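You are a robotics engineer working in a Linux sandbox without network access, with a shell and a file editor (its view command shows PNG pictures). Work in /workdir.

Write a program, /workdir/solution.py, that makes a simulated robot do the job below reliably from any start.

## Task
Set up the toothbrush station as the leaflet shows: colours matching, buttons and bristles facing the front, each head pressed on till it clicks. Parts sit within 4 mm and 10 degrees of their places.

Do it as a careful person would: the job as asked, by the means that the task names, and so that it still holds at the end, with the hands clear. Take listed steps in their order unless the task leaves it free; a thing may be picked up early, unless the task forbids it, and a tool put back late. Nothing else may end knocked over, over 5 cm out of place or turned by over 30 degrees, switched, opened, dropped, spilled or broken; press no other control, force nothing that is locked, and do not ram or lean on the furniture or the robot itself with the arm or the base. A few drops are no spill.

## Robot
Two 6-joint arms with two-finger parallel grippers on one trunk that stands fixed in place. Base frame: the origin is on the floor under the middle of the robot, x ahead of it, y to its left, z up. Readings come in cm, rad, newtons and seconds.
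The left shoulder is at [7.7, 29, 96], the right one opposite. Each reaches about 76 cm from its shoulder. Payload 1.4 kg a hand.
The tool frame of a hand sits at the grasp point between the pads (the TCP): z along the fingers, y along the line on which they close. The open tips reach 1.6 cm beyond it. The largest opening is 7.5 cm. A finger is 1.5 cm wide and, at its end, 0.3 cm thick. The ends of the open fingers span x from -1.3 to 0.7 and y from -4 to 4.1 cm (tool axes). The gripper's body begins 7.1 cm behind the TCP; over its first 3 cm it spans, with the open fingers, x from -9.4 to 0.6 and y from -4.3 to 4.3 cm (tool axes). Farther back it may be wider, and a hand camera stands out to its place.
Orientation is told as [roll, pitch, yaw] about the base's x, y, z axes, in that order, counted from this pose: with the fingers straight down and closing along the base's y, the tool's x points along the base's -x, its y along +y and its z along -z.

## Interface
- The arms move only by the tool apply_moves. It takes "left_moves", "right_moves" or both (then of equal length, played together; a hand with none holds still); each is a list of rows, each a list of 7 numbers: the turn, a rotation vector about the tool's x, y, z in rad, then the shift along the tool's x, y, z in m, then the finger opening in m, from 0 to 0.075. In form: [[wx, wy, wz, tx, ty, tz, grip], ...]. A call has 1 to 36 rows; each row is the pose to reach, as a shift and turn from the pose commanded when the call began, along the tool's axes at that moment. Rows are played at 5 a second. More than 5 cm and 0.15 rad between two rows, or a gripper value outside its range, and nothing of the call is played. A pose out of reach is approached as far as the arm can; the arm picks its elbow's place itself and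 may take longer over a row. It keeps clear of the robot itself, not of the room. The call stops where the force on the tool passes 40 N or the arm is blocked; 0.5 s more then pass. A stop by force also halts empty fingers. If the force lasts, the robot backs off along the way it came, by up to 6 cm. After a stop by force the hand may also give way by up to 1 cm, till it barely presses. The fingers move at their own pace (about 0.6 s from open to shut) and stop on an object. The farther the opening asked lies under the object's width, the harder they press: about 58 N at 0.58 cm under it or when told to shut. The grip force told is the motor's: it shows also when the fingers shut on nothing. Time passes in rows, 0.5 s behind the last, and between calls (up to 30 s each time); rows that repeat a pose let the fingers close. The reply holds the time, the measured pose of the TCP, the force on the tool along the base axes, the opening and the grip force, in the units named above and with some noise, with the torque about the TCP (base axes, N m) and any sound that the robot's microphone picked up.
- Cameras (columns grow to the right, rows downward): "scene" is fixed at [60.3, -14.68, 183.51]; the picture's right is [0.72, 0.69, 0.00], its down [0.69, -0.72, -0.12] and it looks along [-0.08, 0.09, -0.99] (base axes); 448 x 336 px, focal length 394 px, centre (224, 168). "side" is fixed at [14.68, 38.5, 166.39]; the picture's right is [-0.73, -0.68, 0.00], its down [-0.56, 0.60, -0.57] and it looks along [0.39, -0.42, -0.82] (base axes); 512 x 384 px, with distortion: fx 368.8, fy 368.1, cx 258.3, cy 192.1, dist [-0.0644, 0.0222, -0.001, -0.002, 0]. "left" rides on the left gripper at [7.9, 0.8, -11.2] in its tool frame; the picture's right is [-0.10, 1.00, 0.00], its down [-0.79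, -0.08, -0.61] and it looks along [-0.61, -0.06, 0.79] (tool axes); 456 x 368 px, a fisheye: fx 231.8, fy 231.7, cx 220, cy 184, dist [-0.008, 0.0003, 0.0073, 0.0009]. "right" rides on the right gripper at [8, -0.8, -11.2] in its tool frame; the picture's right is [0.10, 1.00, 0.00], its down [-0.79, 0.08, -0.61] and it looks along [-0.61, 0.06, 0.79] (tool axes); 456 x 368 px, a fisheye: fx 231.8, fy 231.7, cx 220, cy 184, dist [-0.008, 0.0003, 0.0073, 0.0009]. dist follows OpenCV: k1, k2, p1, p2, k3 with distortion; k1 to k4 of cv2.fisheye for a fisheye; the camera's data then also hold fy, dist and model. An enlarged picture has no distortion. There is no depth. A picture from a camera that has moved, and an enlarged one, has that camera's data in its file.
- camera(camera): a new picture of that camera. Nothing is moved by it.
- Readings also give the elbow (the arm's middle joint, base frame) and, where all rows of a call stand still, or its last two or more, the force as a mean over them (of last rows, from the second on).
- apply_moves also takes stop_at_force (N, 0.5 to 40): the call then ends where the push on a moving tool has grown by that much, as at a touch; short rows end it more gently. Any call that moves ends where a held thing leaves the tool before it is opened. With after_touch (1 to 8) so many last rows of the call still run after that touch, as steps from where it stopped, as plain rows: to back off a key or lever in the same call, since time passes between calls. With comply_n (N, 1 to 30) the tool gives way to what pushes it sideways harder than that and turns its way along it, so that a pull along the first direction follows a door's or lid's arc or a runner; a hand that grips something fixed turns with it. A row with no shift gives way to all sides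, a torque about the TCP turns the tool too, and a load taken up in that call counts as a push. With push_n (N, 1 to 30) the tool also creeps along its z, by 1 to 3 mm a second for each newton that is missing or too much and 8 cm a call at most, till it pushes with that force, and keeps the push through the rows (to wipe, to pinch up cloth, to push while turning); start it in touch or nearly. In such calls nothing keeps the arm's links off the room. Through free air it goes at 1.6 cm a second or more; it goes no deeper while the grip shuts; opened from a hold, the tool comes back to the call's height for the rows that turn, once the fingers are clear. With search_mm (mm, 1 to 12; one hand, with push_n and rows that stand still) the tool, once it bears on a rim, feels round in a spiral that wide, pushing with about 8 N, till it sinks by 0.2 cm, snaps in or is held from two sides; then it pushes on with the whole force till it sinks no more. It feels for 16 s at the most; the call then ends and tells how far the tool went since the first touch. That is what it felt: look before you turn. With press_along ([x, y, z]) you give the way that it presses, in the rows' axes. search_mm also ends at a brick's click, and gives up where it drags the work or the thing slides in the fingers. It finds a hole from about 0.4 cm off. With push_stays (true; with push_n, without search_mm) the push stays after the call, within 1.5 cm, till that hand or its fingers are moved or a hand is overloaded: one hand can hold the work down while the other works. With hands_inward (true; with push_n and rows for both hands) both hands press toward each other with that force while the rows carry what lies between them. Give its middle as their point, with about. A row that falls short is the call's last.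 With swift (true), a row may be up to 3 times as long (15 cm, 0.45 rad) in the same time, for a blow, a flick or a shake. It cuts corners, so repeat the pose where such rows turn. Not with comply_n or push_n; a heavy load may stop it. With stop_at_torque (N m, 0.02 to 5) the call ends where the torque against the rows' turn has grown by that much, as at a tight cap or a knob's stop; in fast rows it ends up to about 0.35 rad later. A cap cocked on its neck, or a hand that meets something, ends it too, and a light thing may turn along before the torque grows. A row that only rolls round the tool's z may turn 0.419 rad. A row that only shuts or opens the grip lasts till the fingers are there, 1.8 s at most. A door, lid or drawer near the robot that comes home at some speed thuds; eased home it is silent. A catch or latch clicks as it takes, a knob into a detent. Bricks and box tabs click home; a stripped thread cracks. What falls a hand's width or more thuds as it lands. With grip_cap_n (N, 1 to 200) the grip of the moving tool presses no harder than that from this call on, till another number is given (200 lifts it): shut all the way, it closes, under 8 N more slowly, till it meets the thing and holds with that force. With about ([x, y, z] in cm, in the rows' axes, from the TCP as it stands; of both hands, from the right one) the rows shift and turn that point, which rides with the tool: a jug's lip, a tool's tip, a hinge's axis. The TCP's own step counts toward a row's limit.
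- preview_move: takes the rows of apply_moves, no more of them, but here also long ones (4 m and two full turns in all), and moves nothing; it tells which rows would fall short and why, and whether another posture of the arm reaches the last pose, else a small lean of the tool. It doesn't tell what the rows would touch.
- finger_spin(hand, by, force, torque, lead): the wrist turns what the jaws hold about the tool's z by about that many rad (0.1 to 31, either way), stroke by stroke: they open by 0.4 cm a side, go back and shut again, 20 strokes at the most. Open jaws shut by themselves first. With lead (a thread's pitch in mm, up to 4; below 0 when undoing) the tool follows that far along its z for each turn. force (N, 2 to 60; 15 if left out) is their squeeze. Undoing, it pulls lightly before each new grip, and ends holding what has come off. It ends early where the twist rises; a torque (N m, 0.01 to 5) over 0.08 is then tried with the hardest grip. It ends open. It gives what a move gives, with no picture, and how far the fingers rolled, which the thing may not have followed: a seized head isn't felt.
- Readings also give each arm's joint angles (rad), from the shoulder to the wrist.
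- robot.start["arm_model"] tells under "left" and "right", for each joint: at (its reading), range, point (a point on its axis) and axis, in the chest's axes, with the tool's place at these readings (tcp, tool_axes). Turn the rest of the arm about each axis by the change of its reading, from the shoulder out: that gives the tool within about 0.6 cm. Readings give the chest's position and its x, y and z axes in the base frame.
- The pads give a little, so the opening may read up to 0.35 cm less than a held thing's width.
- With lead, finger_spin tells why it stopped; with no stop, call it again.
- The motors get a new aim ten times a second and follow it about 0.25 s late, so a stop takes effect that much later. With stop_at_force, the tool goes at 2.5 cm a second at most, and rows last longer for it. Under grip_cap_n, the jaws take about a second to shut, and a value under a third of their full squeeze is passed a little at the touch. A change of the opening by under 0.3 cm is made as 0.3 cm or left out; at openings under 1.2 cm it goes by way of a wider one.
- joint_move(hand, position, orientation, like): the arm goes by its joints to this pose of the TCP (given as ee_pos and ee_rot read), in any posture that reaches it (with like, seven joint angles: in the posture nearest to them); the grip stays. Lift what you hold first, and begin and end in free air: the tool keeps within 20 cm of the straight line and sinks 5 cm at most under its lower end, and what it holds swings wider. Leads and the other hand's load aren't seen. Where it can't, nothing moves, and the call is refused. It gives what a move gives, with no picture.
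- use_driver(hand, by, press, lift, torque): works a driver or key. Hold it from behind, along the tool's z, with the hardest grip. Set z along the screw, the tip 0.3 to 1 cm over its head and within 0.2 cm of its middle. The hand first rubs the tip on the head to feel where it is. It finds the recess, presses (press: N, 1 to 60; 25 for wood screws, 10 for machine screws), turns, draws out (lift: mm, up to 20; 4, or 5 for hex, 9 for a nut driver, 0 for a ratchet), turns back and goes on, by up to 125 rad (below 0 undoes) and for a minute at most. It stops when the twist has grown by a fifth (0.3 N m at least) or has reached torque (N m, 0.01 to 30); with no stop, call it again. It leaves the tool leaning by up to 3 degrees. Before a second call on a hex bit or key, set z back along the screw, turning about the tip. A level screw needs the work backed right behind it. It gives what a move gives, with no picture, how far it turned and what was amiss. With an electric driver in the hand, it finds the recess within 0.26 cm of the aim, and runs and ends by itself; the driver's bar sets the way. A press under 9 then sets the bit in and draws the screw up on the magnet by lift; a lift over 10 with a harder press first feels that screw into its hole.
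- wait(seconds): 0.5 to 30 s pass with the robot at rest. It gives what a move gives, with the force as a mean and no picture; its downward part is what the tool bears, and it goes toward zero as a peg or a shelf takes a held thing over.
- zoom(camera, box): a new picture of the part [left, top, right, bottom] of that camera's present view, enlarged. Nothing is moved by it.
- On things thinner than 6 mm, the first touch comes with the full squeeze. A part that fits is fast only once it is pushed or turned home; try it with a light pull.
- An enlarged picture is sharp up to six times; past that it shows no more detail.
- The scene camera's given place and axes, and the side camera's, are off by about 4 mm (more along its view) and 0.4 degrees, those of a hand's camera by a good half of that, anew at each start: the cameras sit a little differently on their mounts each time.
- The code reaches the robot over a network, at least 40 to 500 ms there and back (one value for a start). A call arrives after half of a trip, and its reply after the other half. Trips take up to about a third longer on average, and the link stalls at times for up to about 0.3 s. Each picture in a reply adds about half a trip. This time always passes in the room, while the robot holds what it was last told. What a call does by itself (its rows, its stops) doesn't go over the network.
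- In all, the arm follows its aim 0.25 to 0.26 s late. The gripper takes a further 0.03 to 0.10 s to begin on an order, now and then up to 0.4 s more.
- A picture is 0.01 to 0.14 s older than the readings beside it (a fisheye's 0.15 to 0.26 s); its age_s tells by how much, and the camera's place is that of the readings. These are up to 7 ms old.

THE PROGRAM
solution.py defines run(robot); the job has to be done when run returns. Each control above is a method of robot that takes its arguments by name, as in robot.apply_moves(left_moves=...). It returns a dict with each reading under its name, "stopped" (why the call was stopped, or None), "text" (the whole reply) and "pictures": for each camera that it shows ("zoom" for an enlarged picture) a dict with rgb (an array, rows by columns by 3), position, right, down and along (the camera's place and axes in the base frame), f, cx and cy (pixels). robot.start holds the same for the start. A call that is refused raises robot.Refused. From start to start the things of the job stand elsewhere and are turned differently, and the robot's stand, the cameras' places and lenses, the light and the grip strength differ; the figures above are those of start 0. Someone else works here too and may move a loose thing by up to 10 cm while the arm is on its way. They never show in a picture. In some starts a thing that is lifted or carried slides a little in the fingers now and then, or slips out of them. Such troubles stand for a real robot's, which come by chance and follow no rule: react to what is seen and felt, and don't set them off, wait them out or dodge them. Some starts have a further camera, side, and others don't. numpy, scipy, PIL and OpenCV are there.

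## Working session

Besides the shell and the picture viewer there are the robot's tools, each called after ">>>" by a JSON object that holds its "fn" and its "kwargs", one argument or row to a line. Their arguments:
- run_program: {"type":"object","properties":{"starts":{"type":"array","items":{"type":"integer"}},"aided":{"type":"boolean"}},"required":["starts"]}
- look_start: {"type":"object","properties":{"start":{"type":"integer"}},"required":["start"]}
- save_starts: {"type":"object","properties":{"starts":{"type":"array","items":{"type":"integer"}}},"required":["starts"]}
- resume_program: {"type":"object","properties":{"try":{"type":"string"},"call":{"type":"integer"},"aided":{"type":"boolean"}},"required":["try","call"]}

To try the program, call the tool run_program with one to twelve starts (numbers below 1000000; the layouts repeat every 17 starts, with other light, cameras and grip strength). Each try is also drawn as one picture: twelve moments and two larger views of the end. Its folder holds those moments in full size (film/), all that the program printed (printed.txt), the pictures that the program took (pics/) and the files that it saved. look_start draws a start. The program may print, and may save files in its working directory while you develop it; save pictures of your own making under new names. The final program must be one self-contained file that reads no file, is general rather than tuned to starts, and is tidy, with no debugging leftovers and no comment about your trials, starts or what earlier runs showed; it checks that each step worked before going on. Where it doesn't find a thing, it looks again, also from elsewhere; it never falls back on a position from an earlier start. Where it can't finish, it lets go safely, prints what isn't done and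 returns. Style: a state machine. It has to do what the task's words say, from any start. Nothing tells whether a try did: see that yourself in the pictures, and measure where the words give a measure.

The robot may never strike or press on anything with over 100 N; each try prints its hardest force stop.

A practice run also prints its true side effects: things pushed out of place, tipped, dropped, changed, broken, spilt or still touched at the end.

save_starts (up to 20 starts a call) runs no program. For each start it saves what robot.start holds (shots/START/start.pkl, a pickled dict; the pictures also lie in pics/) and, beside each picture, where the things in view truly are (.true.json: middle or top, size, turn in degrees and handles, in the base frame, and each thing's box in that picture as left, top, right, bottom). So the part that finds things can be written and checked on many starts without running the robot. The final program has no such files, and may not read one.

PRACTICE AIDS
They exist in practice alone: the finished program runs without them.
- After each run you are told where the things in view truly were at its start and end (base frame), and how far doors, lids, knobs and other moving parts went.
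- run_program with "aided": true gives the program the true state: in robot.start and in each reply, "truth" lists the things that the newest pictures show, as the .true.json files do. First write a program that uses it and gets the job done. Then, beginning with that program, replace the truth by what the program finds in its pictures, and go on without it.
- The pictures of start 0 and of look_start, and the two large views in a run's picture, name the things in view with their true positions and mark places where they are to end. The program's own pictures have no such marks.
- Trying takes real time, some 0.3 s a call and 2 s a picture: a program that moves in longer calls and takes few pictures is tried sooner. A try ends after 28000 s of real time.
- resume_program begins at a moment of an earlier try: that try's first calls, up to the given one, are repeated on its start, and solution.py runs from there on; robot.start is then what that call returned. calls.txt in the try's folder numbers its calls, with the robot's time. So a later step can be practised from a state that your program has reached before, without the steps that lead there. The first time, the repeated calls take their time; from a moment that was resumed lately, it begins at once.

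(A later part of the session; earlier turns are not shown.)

```bash
cd /workdir; sed -n 30,200p runs/012*/log.txt | cut -c1-260
```

```text
  #29 t61 l n2 d0.80 g4.60  [45.25 32.63 77.63] F [-1.3 -0.9 -0.8] op 4.61 0.0  
  #30 t62 l n2 d0.62 g4.60  [45.44 32.7  77.66] F [-1.   0.5 -0.5] op 4.61 0.1  
  #31 t64 l n2 d0.00 g0.00 {'grip_cap_n': 35} [45.47 32.64 77.6 ] F [ 3.2 -0.5 -1. ] op 2.53 33.4  
  #32 t66 l n7 d3.48 g0.00  [45.35 32.7  80.53] F [ 0.1 -0.7 -1.4] op 2.53 33.8  
v013 #33 l f373 hand 0.06 0.04 board:0.94/1/18 *yellow_handle:0.86/1/147 pink_handle:0.89/1/75 teal_handle:0.94/1/126 yellow ha d[-0.12 -0.59 -0.01]
in hand [-0.04 -0.01 -0.11] [-0.03  0.71 -0.46]
yaw 0 0.1763686732322029
  #34 t74 l n24 d36.37 g0.00  [42.31 -1.33 91.22] F [-1.9  1.8  0. ] op 2.53 33.2  
  #35 t76 l n4 d5.88 g0.00  [45.67 -1.75 86.7 ] F [-1.2  1.1  0.6] op 2.53 33.4  
  #36 t81 r n20 d36.82 g7.50  [ 45.35 -14.07  88.53] F [ 0.3 -0.8  0.9] op 7.49 0.0  
watch True [ -2.71 -26.88   9.72]
v014 #37 l f288 hand 0.31 0.16 *station:0.80/2/174 *yellow_handle:0.91/1/114 yellow ha d[-0.94 -2.11 -2.85]
v015 #38 r f551 hand 0.20 0.23 *station:0.96/1/157 board:0.99/2/81 *yellow_handle:0.88/2/126 pink_handle:0.92/0/52 teal_handle:0.94/1/34 yellow ha d[-1.08 -0.03  0.24]
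miss [ 0.7  -5.24 32.04] doubt 0.48 tilt [-0.02  0.02  1.  ]
  #39 t84 l n5 d1.11 g0.00  [45.93 -1.55 86.03] F [-1.   1.2  0.2] op 2.53 33.5  
  #40 t85 l n2 d0.32 g0.00  [45.93 -1.5  86.01] F [ 0.2 -0.7 -1.4] op 2.53 33.2  
  #41 t86 l n2 d0.05 g0.00  [45.95 -1.47 86.02] F [ 0.7 -0.8 -1.8] op 2.53 33.8  
v016 #42 l f285 hand 0.09 0.12 *station:0.85/2/182 *yellow_handle:0.96/1/112 yellow ha d[-0.21  0.09 -0.99]
v017 #43 r f578 hand 0.02 0.02 *station:0.99/1/155 board:0.98/2/83 *yellow_handle:0.86/1/125 pink_handle:0.93/0/55 teal_handle:0.90/1/30 yellow ha d[0.01 0.02 0.07]
miss [ 1.38 -0.45 24.65] doubt 0.35 tilt [-0.01  0.    1.  ]
TRUTH [('handle', [47.9, 26.4, 77.0], -90.0, 90), ('handle', [47.9, 20.2, 77.0], -90.0, 90), ('handle', [47.6, -0.9, 86.8], -90.0, 0)]
  #44 t89 l n2 d0.07 g0.00  [45.92 -1.48 86.01] F [ 0.3 -0.4 -2.4] op 2.53 33.6  
  #45 t90 l n2 d0.23 g0.00  [45.87 -1.38 86.02] F [ 0.7 -1.6 -2.6] op 2.53 33.3  
miss [ 0.06  0.52 24.24]
  #46 t93 l n12 d2.83 g0.00 {'stop_at_force': 8} [45.91 -1.45 83.48] F [-4.3  2.1  3.7] op 2.53 33.7  
v018 #47 l f374 hand 0.00 0.01 *station:0.06/0/123 *yellow_handle:0.95/1/111 yellow ha d[-0.03 -0.01 -0.04]
v019 #48 r f657 hand 0.02 0.03 *station:1.00/2/142 board:0.99/2/67 *yellow_handle:0.89/1/109 pink_handle:0.86/1/36 teal_handle:0.95/0/20 yellow ha d[-0.08 -0.07  0.58]
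miss [ 1.2  -0.3   0.03] doubt 0.52 tilt [-0.    0.01  1.  ]
TRUTH [('handle', [48.0, 26.4, 77.0], -90.0, 90), ('handle', [48.0, 20.2, 77.0], -90.0, 90), ('handle', [47.7, -0.9, 84.4], -90.0, 0)]
  #49 t96 l n2 d0.00 g3.80 {'grip_cap_n': 200} [46.05 -1.69 83.6 ] F [-0.6  1.1  0.6] op 3.81 0.0  
  #50 t98 l n7 d4.53 g3.80  [41.85 -1.91 84.99] F [ 1.2 -1.5 -0.9] op 3.81 0.1  
v020 #51 l f434 hand 0.09 0.07 *station:0.81/2/162 *yellow_handle:0.95/2/209 yellow ha d[-2.52  0.21 -0.58]
v021 #52 r f653 hand 0.01 0.03 *station:1.00/1/171 board:1.00/1/73 *yellow_handle:0.80/3/127 pink_handle:0.67/2/46 teal_handle:0.88/1/26 yellow ha d[1.65 0.08 0.3 ]
miss [ 0.85 -1.69  0.31] doubt 0.59 tilt [-0.  0.  1.]
TRUTH [('handle', [48.0, 26.4, 77.0], -90.0, 90), ('handle', [48.0, 20.2, 77.0], -90.0, 90), ('handle', [47.7, -0.9, 84.3], -90.0, 0)]
  #53 t101 l n5 d3.21 g3.80  [41.97 -1.76 88.15] F [-0.1  0.2 -1.8] op 3.81 0.2  
===== yellow ring right s0.5 p55 y0 None
  #54 t107 l n20 d48.80 g3.80  [ 27.96  41.9  105.04] F [ 0.2 -0.8 -0.4] op 3.81 0.0  
  #55 t112 r n19 d10.01 g4.10  [ 43.53 -19.02  80.  ] F [0.8 0.7 1. ] op 4.1 0.1  
v022 #56 r f979 hand 0.16 0.20 board:0.72/1/18 *yellow_ring:0.90/1/63 teal_ring:0.73/2/64 pink_ring:0.97/2/32 yellow ri d[ 0.55 -0.54  0.33]
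  #57 t114 r n4 d1.20 g4.10  [ 44.61 -18.91  79.77] F [-0.6  0.2  1.5] op 4.1 0.1  
  #58 t116 r n6 d3.52 g4.10 {'stop_at_force': 12} [ 47.68 -18.81  77.95] F [-1.  -0.2 -0.1] op 4.1 0.0  
v023 #59 r f1279 hand 0.03 0.04 *yellow_ring:0.59/1/32 teal_ring:0.44/4/63 pink_ring:0.85/1/26 yellow ri d[-0.12 -0.04  0.05]
  #60 t118 r n2 d0.49 g4.10  [ 47.54 -18.89  77.8 ] F [-1.  -0.6 -0.7] op 4.1 0.0  
  #61 t121 r n2 d0.00 g0.00 {'grip_cap_n': 7} [ 47.53 -18.96  77.78] F [ 0.7  0.  -0.3] op 2.05 8.5  
  #62 t123 r n7 d3.23 g0.00  [ 47.56 -18.95  80.88] F [-0.7  0.6 -0.9] op 2.05 8.4  
v024 #63 r f1633 hand 0.05 0.08 *yellow_ring:0.82/2/39 pink_ring:0.81/1/36 yellow ri d[0.54 0.46 0.69]
in hand [0.08 0.01 0.13] [0.41 0.28 0.01]
yaw 100 0.004141608620445928
  #64 t129 r n24 d22.48 g0.00  [47.23 -1.54 94.64] F [1.  0.8 0.4] op 2.05 8.2  
  #65 t130 r n1 d0.49 g0.00  [47.35 -1.12 94.4 ] F [ 2.8 -0.3 -0.6] op 2.05 8.3  
  #66 t136 l n22 d42.71 g3.80  [ 47.66   4.13 102.4 ] F [-3.6  0.2 -0.6] op 3.81 0.1  
watch True [ 2.23 18.99 11.22]
v025 #67 r f778 hand 0.19 0.28 *yellow_handle:0.96/2/78 *yellow_ring:0.98/1/41 yellow ri d[-1.04 -0.88 -0.29] yellow ha d[0.1  0.4  0.01]
v026 #68 l f1127 hand 0.29 0.22 station:1.00/0/26 board:0.79/2/29 *yellow_handle:0.74/1/81 *yellow_ring:0.95/4/22 teal_ring:0.93/3/30 pink_ring:0.93/4/14 head_0:1.00/1/20 head_1:1.00/2/21 head_2:0.94/3/51 beaker:0.72/4/61 yellow ri d[ 1.01 -5.1   0.38] yellow 
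miss [ 1.58 -2.52 37.79] doubt 0.79 tilt [ 0.   -0.02  1.  ]
  #69 t139 r n4 d1.25 g0.00  [47.21 -0.41 93.97] F [ 0.6 -0.3  1. ] op 2.05 8.3  
  #70 t140 r n2 d0.37 g0.00  [47.29 -0.49 94.02] F [-1.8 -1.4 -0.3] op 2.05 8.7  
  #71 t141 r n2 d0.41 g0.00  [47.38 -0.54 93.89] F [0.6 0.4 0.2] op 2.05 7.7  
v027 #72 r f772 hand 0.06 0.07 *yellow_handle:0.91/1/79 *yellow_ring:0.87/1/38 yellow ri d[-0.13  0.53  0.67] yellow ha d[ 0.    0.   -0.01]
v028 #73 l f1126 hand 0.04 0.02 station:1.00/1/29 board:0.97/1/29 *yellow_handle:0.72/1/69 *yellow_ring:0.91/2/23 teal_ring:1.00/1/30 pink_ring:1.00/1/16 head_2:0.91/2/46 beaker:0.75/2/48 yellow ri d[-0.1   0.06 -0.06] yellow ha d[-0.02  0.13 -0.04]
miss [ 0.09  1.5  31.35] doubt 0.56 tilt [ 0. -0.  1.]
TRUTH [('e ring', [42.0, -19.5, 76.5], -90.0, 0), ('e ring', [54.0, -19.5, 76.5], -90.0, 0), ('e ring', [47.7, -0.7, 93.2], 9.0, 1)]
  #74 t144 r n2 d0.29 g0.00  [47.32 -0.68 93.78] F [ 2.7 -0.1  0.3] op 2.05 8.7  
  #75 t145 r n2 d0.10 g0.00  [47.32 -0.68 93.78] F [1.7 1.1 0.4] op 2.05 8.3  
  #76 t146 r n2 d0.39 g0.00  [47.46 -0.53 93.86] F [-2.3 -0.1 -1.2] op 2.05 8.5  
miss [ 0.95  1.25 31.31]
  #77 t150 r n14 d3.35 g0.00 {'stop_at_force': 8} [47.51 -0.03 91.28] F [ 0.9 -0.6  6.5] op 2.05 8.2  
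v029 #78 r f770 hand 0.15 0.17 *yellow_handle:0.74/5/57 *yellow_ring:0.57/4/21 yellow ri d[-0.89  0.78  2.  ] yellow ha d[ 0.01  0.07 -0.01]
v030 #79 l f1140 hand 0.02 0.01 station:1.00/1/17 board:1.00/1/22 *yellow_handle:0.38/1/24 *yellow_ring:0.26/0/19 pink_ring:1.00/1/14 head_2:0.96/1/27 beaker:0.65/1/48 yellow ri d[-0.04  0.04 -0.01] yellow ha d[-0.02  0.05 -0.01]
miss [0.81 7.89 7.28] doubt 0.70 tilt [-0.01 -0.06  1.  ]
TRUTH [('e ring', [42.0, -19.5, 76.5], -90.0, 0), ('e ring', [54.0, -19.5, 76.5], -90.0, 0), ('e ring', [47.8, 0.0, 90.9], 9.0, 6)]
  #80 t153 r n2 d0.00 g3.30 {'grip_cap_n': 200} [47.61 -0.45 90.54] F [-0.4 -0.2  1. ] op 3.36 0.0  
  #81 t155 r n7 d4.77 g3.30  [48.2  -4.4  92.84] F [-1.4 -0.1 -0.8] op 3.36 0.0  
v031 #82 r f997 hand 0.09 0.09 *yellow_handle:0.80/2/64 *yellow_ring:0.53/2/59 yellow ri d[-1.05 -2.87  0.44] yellow ha d[ 0.   -0.01 -0.01]
v032 #83 l f1140 hand 0.05 0.06 station:1.00/1/27 board:0.96/1/28 *yellow_handle:0.62/1/50 *yellow_ring:0.61/1/56 teal_ring:1.00/1/30 pink_ring:1.00/1/15 head_0:0.89/4/65 head_1:0.90/3/71 head_2:0.92/1/38 beaker:0.65/2/51 yellow ri d[-0.32  1.05 -0.13] yellow 
miss [-0.07  0.15  0.05] doubt 0.56 tilt [ 0.   -0.01  1.  ]
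TRUTH [('e ring', [42.0, -19.5, 76.5], -90.0, 0), ('e ring', [54.0, -19.5, 76.5], -90.0, 0), ('e ring', [47.7, -1.0, 90.1], 13.0, 0)]
  #84 t158 r n6 d2.96 g3.30  [48.16 -4.32 95.74] F [-0.6 -0.1 -1.4] op 3.36 0.1  
===== head 1 right s2.0 p30 y0 None
  #85 t165 l n22 d42.87 g3.80  [ 28.18  42.08 105.28] F [1.2 1.  1.3] op 3.81 0.1  
  #86 t171 r n23 d24.73 g3.64  [ 46.14 -24.71  82.64] F [0.1 0.  0.8] op 3.65 0.1  
v033 #87 r f656 hand 0.18 0.35 board:1.00/1/12 *head_1:0.80/3/132 pink_ring:1.00/1/21 head_0:0.56/2/124 head_2:0.86/2/85 head 1 d[-0.04  0.08 -0.1 ]
  #88 t173 r n4 d1.43 g3.64  [ 46.28 -25.59  81.42] F [-1.2  0.5  0.9] op 3.65 0.0  
  #89 t175 r n6 d3.50 g3.64 {'stop_at_force': 12} [ 47.94 -25.76  78.35] F [-2.9 -0.8  0.1] op 3.65 0.1  
v034 #90 r f613 hand 0.05 0.10 *head_1:0.42/2/132 pink_ring:1.00/1/15 head_0:0.59/2/125 head_2:0.84/3/43 head 1 d[-0.   -0.05 -0.02]
  #91 t177 r n2 d0.53 g3.64  [ 47.89 -25.84  78.33] F [-1.7 -1.1  0.4] op 3.65 0.1  
  #92 t178 r n2 d0.24 g3.64  [ 48.05 -25.66  78.52] F [-1.1 -0.4  0.3] op 3.65 0.0  
  #93 t181 r n2 d0.00 g0.00 {'grip_cap_n': 50} [ 47.9  -25.65  78.43] F [0.7 0.8 3.5] op 1.31 50.6  
  #94 t183 r n7 d3.37 g0.00  [ 47.84 -25.65  81.57] F [ 0.4 -0.5 -0.8] op 1.31 50.2  
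v035 #95 r f685 hand 0.13 0.15 board:0.77/1/13 *head_1:0.47/2/58 head_0:0.92/3/26 timer:0.79/1/19 head 1 d[-0.03 -1.07  0.48]
in hand [0.07 0.   0.  ] [ 0.01 -0.24 -0.06]
yaw 0 3.427852947573901e-05
  #96 t188 r n17 d29.99 g0.00  [47.16 -0.04 97.02] F [2.3 3.  0.2] op 1.31 50.2  
  #97 t193 l n21 d35.09 g3.80  [ 45.39  12.   103.2 ] F [ 0.2  0.4 -0.5] op 3.81 0.0  
watch True [-2.96 27.14  9.7 ]
v036 #98 r f601 hand 0.15 0.13 *yellow_handle:0.92/2/36 *head_1:0.54/4/71 yellow_ring:0.60/1/43 head 1 d[-6.4  -0.64 -1.16] yellow ha d[0.04 0.12 0.01]
v037 #99 l f1004 hand 0.09 0.23 board:1.00/1/35 *yellow_handle:1.00/1/30 *head_1:0.03/1/29 yellow_ring:0.67/2/39 head_0:0.91/2/57 head_2:0.90/1/42 timer:1.00/2/17 beaker:0.91/2/23 head 1 d[-0.03  0.07  0.01] yellow ha d[ 0.    0.07 -0.05]
miss [-8.94  1.54 28.35] doubt 1.02 tilt [0.09 0.01 1.  ]
  #100 t197 r n9 d0.75 g0.00  [47.87 -0.31 96.81] F [ 2.1 -0.2 -0.1] op 1.31 50.3  
  #101 t198 r n2 d0.45 g0.00  [47.83 -0.11 96.45] F [-0.7 -0.7 -0.9] op 1.31 50.2  
  #102 t199 r n2 d0.55 g0.00  [47.72 -0.31 96.47] F [ 0.1 -0.9 -0.5] op 1.31 50.3  
v038 #103 r f603 hand 0.05 0.04 *yellow_handle:0.91/1/22 *head_1:0.66/2/65 yellow_ring:0.72/1/40 head 1 d[0.37 0.07 0.58] yellow ha d[ 0. -0. -0.]
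v039 #104 l f1067 hand 0.03 0.04 board:1.00/1/38 *yellow_handle:0.91/1/34 *head_1:0.16/1/32 yellow_ring:0.63/1/43 head_0:0.91/2/65 head_2:0.98/1/48 beaker:0.86/1/22 head 1 d[-0.06  0.01 -0.02] yellow ha d[0.   0.01 0.02]
miss [-0.67 -1.71 22.13] doubt 0.88 tilt [-0.    0.01  1.  ]
TRUTH [('h head', [53.8, -26.0, 78.9], -80.0, 0), ('h head', [47.7, -1.1, 96.4], -89.0, 6), ('h head', [41.8, -26.0, 78.9], -86.0, 0)]
  #105 t202 r n2 d0.65 g0.00  [47.86 -0.2  96.57] F [ 1.3  0.6 -0.3] op 1.31 50.2  
  #106 t203 r n2 d0.39 g0.00  [47.8  -0.12 96.64] F [-0.5 -1.4 -1.5] op 1.31 49.8  
  #107 t204 r n2 d0.33 g0.00  [47.8  -0.31 96.56] F [-1.  -0.7 -0.8] op 1.31 49.7  
miss [-0.24 -1.46 22.89]
  #108 t207 r n10 d2.17 g0.00 {'stop_at_force': 8} [48.67 -0.01 96.41] F [-3.2 -0.8 -0.6] op 1.31 50.0 STOP stopped in row 7 (right hand): the force on the tool changed by as much as  
v040 #109 r f554 hand 0.35 0.43 *yellow_handle:0.63/4/27 *head_1:0.44/2/66 yellow_ring:0.79/4/33 head 1 d[1.48 0.81 2.21] yellow ha d[-0.01 -0.    0.  ]
v041 #110 l f1066 hand 0.03 0.06 board:0.97/2/39 *yellow_handle:0.95/6/37 *head_1:0.18/2/34 yellow_ring:0.40/7/43 head_0:0.86/2/66 head_2:0.94/2/49 timer:0.92/1/12 beaker:0.91/2/22 head 1 d[-0.01 -0.01 -0.03] yellow ha d[-0.05 -0.02 -0.01]
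miss [11.41  2.85 22.5 ] doubt 0.78 tilt [-0.06 -0.02  1.  ]
TRUTH [('h head', [53.8, -26.0, 78.9], -80.0, 0), ('h head', [48.6, -0.7, 96.3], -90.0, 9), ('h head', [41.8, -26.0, 78.9], -86.0, 0)]
  #111 t214 r n25 d0.00 g0.00 {'push_n': 25, 'press_along': [0.6197173885557398, -0.02839988345261688, 0.7843110383907217]} [49.23  0.47 88.95] F [ 0.3 -0.4  3.4] op 1.31 50.2  
t: 214.0
left_ee_pos: [45.37, 11.97, 103.15]
left_ee_rot: [0.082, -0.968, -1.526]
left_force: [-0.3, 0.2, -0.3]
left_mean force: [-0.06, 0.03, -0.07]
left_torque: [-0.03, -0.02, -0.03]
left_opening: 3.81
left_grasp_force: 0.1
left_joint angles: [0.183, 0.3, 0.0, 1.445, 0.956, 0.672, -1.087]
left_elbow: [15.69, 28.2, 121.2]
right_ee_pos: [49.23, 0.47, 88.95]
right_ee_rot: [0.105, -0.723, -0.177]
right_force: [0.3, -0.4, 3.4]
right_mean force: [-0.37, -0.27, 4.91]
right_torque: [-0.02, 0.08, 0.0]
right_opening: 1.31
right_grasp_force: 50.2
right_joint angles: [0.705, 0.651, 0.0, 1.424, 0.476, 2.026, 0.7]
right_elbow: [19.71, -18.29, 116.99]
right joints allow a turn about the tool's z of: [1.222, -0.873]
chest position: [-0.0, 0.02, 95.98]
chest axes: [[1.0, 0.0, 0.0], [0.0, 1.0, 0.0], [0.0, 0.0, 1.0]]
v042 #112 r f408 hand 0.00 0.00 *yellow_handle:0.03/1/39 *head_1:0.25/0/20 yellow_ring:0.00/0/13 head 1 d[0. 0. 0.] yellow ha d[0. 0. 0.]
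v043 #113 l f887 hand 0.05 0.02 station:0.86/2/29 board:0.95/2/20 *yellow_handle:0.00/0/22 *head_1:0.00/0/0 teal_ring:1.00/1/21 head_0:0.89/2/55 timer:0.83/3/42 beaker:0.88/1/26 head 1 d[-0.09 -0.01 -0.04] yellow ha d[-0.08 -0.04 -0.03]
miss [ 17.06   6.24 -53.18] doubt 1.47 tilt [-0.07 -0.03  1.  ]
TRUTH [('h head', [53.8, -26.0, 78.9], -80.0, 0), ('h head', [49.2, -0.4, 88.9], -90.0, 10), ('h head', [41.8, -26.0, 78.9], -86.0, 0)]
  #114 t217 r n2 d0.00 g2.64 {'grip_cap_n': 200} [48.95  0.23 88.41] F [-1.8 -1.4 -0.2] op 2.62 0.0  
  #115 t219 r n7 d4.47 g2.64  [45.68  0.08 91.26] F [1.  0.9 0.1] op 2.62 0.1  
v044 #116 r f576 hand 0.09 0.07 *yellow_handle:0.88/1/78 *head_1:0.33/4/55 yellow_ring:0.53/1/40 head 1 d[ 0.09 -0.34 -0.39] yellow ha d[-0.    0.07  0.  ]
v045 #117 l f882 hand 0.01 0.03 station:1.00/2/31 board:1.00/2/37 *yellow_handle:0.54/0/13 *head_1:0.39/4/62 teal_ring:1.00/1/21 pink_ring:1.00/1/16 head_0:0.97/3/31 head_2:0.88/3/41 timer:0.83/2/42 head 1 d[-0.03  0.   -0.01] yellow ha d[-0.03  0.   -0.01]
miss [ 13.63   2.62 -58.72] doubt 2.68 tilt [-0.05 -0.01  1.  ]
TRUTH [('h head', [53.8, -26.0, 78.9], -80.0, 0), ('h head', [54.3, 0.0, 77.5], -86.0, 120), ('h head', [41.8, -26.0, 78.9], -86.0, 0)]
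  #118 t222 r n6 d2.68 g2.64  [45.65 -0.25 93.94] F [-0.7 -0.9 -2. ] op 2.62 0.1  
===== timer right s6.0 p45 y-50 None
  #119 t229 l n21 d35.04 g3.80  [ 27.47  41.83 105.43] F [1.5 0.4 1.3] op 3.81 0.0  
  #120 t232 r n12 d24.70 g4.20  [ 58.19 -18.74  84.15] F [-0.8 -0.7  0.3] op 4.22 0.2  
v046 #121 r f569 hand 0.11 0.13 board:1.00/1/38 *timer:0.61/2/79 pink_ring:1.00/3/27 timer d[ 0.05 -0.07  0.14]
  #122 t234 r n3 d0.91 g4.20  [ 58.71 -19.01  83.3 ] F [-1.7 -1.2 -0.1] op 4.22 0.1  
  #123 t237 r n6 d3.46 g4.20 {'stop_at_force': 12} [ 60.31 -20.93  80.9 ] F [-3.5 -1.5  0. ] op 4.22 0.0  
v047 #124 r f524 hand 0.16 0.23 board:1.00/1/31 *timer:0.64/3/95 pink_ring:1.00/1/25 timer d[ 0.04 -0.07  0.03]
  #125 t239 r n2 d0.55 g4.20  [ 60.24 -21.04  80.98] F [-1.5 -1.  -1. ] op 4.22 0.0  
  #126 t240 r n2 d0.55 g4.20  [ 60.56 -21.07  81.18] F [ 0.6  0.4 -0.9] op 4.22 0.0  
  #127 t242 r n2 d0.00 g0.00 {'grip_cap_n': 15} [ 60.7  -21.02  81.25] F [2.1 0.6 3. ] op 2.05 12.3  
  #128 t245 r n7 d3.25 g0.00  [ 60.52 -21.08  84.17] F [-1.3  0.5 -0.8] op 2.05 12.4  
v048 #129 r f573 hand 0.12 0.16 board:1.00/1/14 *timer:0.82/3/68 timer d[ 0.41 -0.29 -0.01]
in hand [-0.08  0.09 -0.15] [ 0.57  0.47 -0.11]
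yaw 150 3.6014306261273182e-06
  #130 t251 r n24 d15.40 g0.00  [ 49.07 -11.22  87.04] F [ 1.4  0.  -0.7] op 2.05 12.1  
  #131 t254 r n10 d6.36 g0.00  [47.75 -5.37 86.1 ] F [ 0.  -0.2  0.8] op 2.05 12.0  
  #132 t260 l n21 d55.69 g3.80  [38.27 -8.65 85.47] F [0.  3.5 1.4] op 3.81 0.1  
watch True [-21.92  -4.07   2.83]
v049 #133 r f495 hand 0.07 0.15 *station:0.94/1/154 board:1.00/1/57 *timer:0.86/1/57 pink_handle:0.95/1/41 teal_handle:0.91/1/33 yellow_handle:0.76/2/21 timer d[0.31 1.14 0.29]
v050 #134 l f699 hand 0.07 0.06 *station:0.70/1/117 *timer:0.88/2/33 yellow_handle:0.86/2/159 timer d[ 0.23 -1.61  0.4 ]
miss [ 6.19 -2.06 33.29] doubt 0.53 tilt [-0.01  0.01  1.  ]
  #135 t263 r n5 d1.08 g0.00  [47.07 -4.93 84.96] F [-2.1 -0.7 -0.6] op 2.02 12.2  
```

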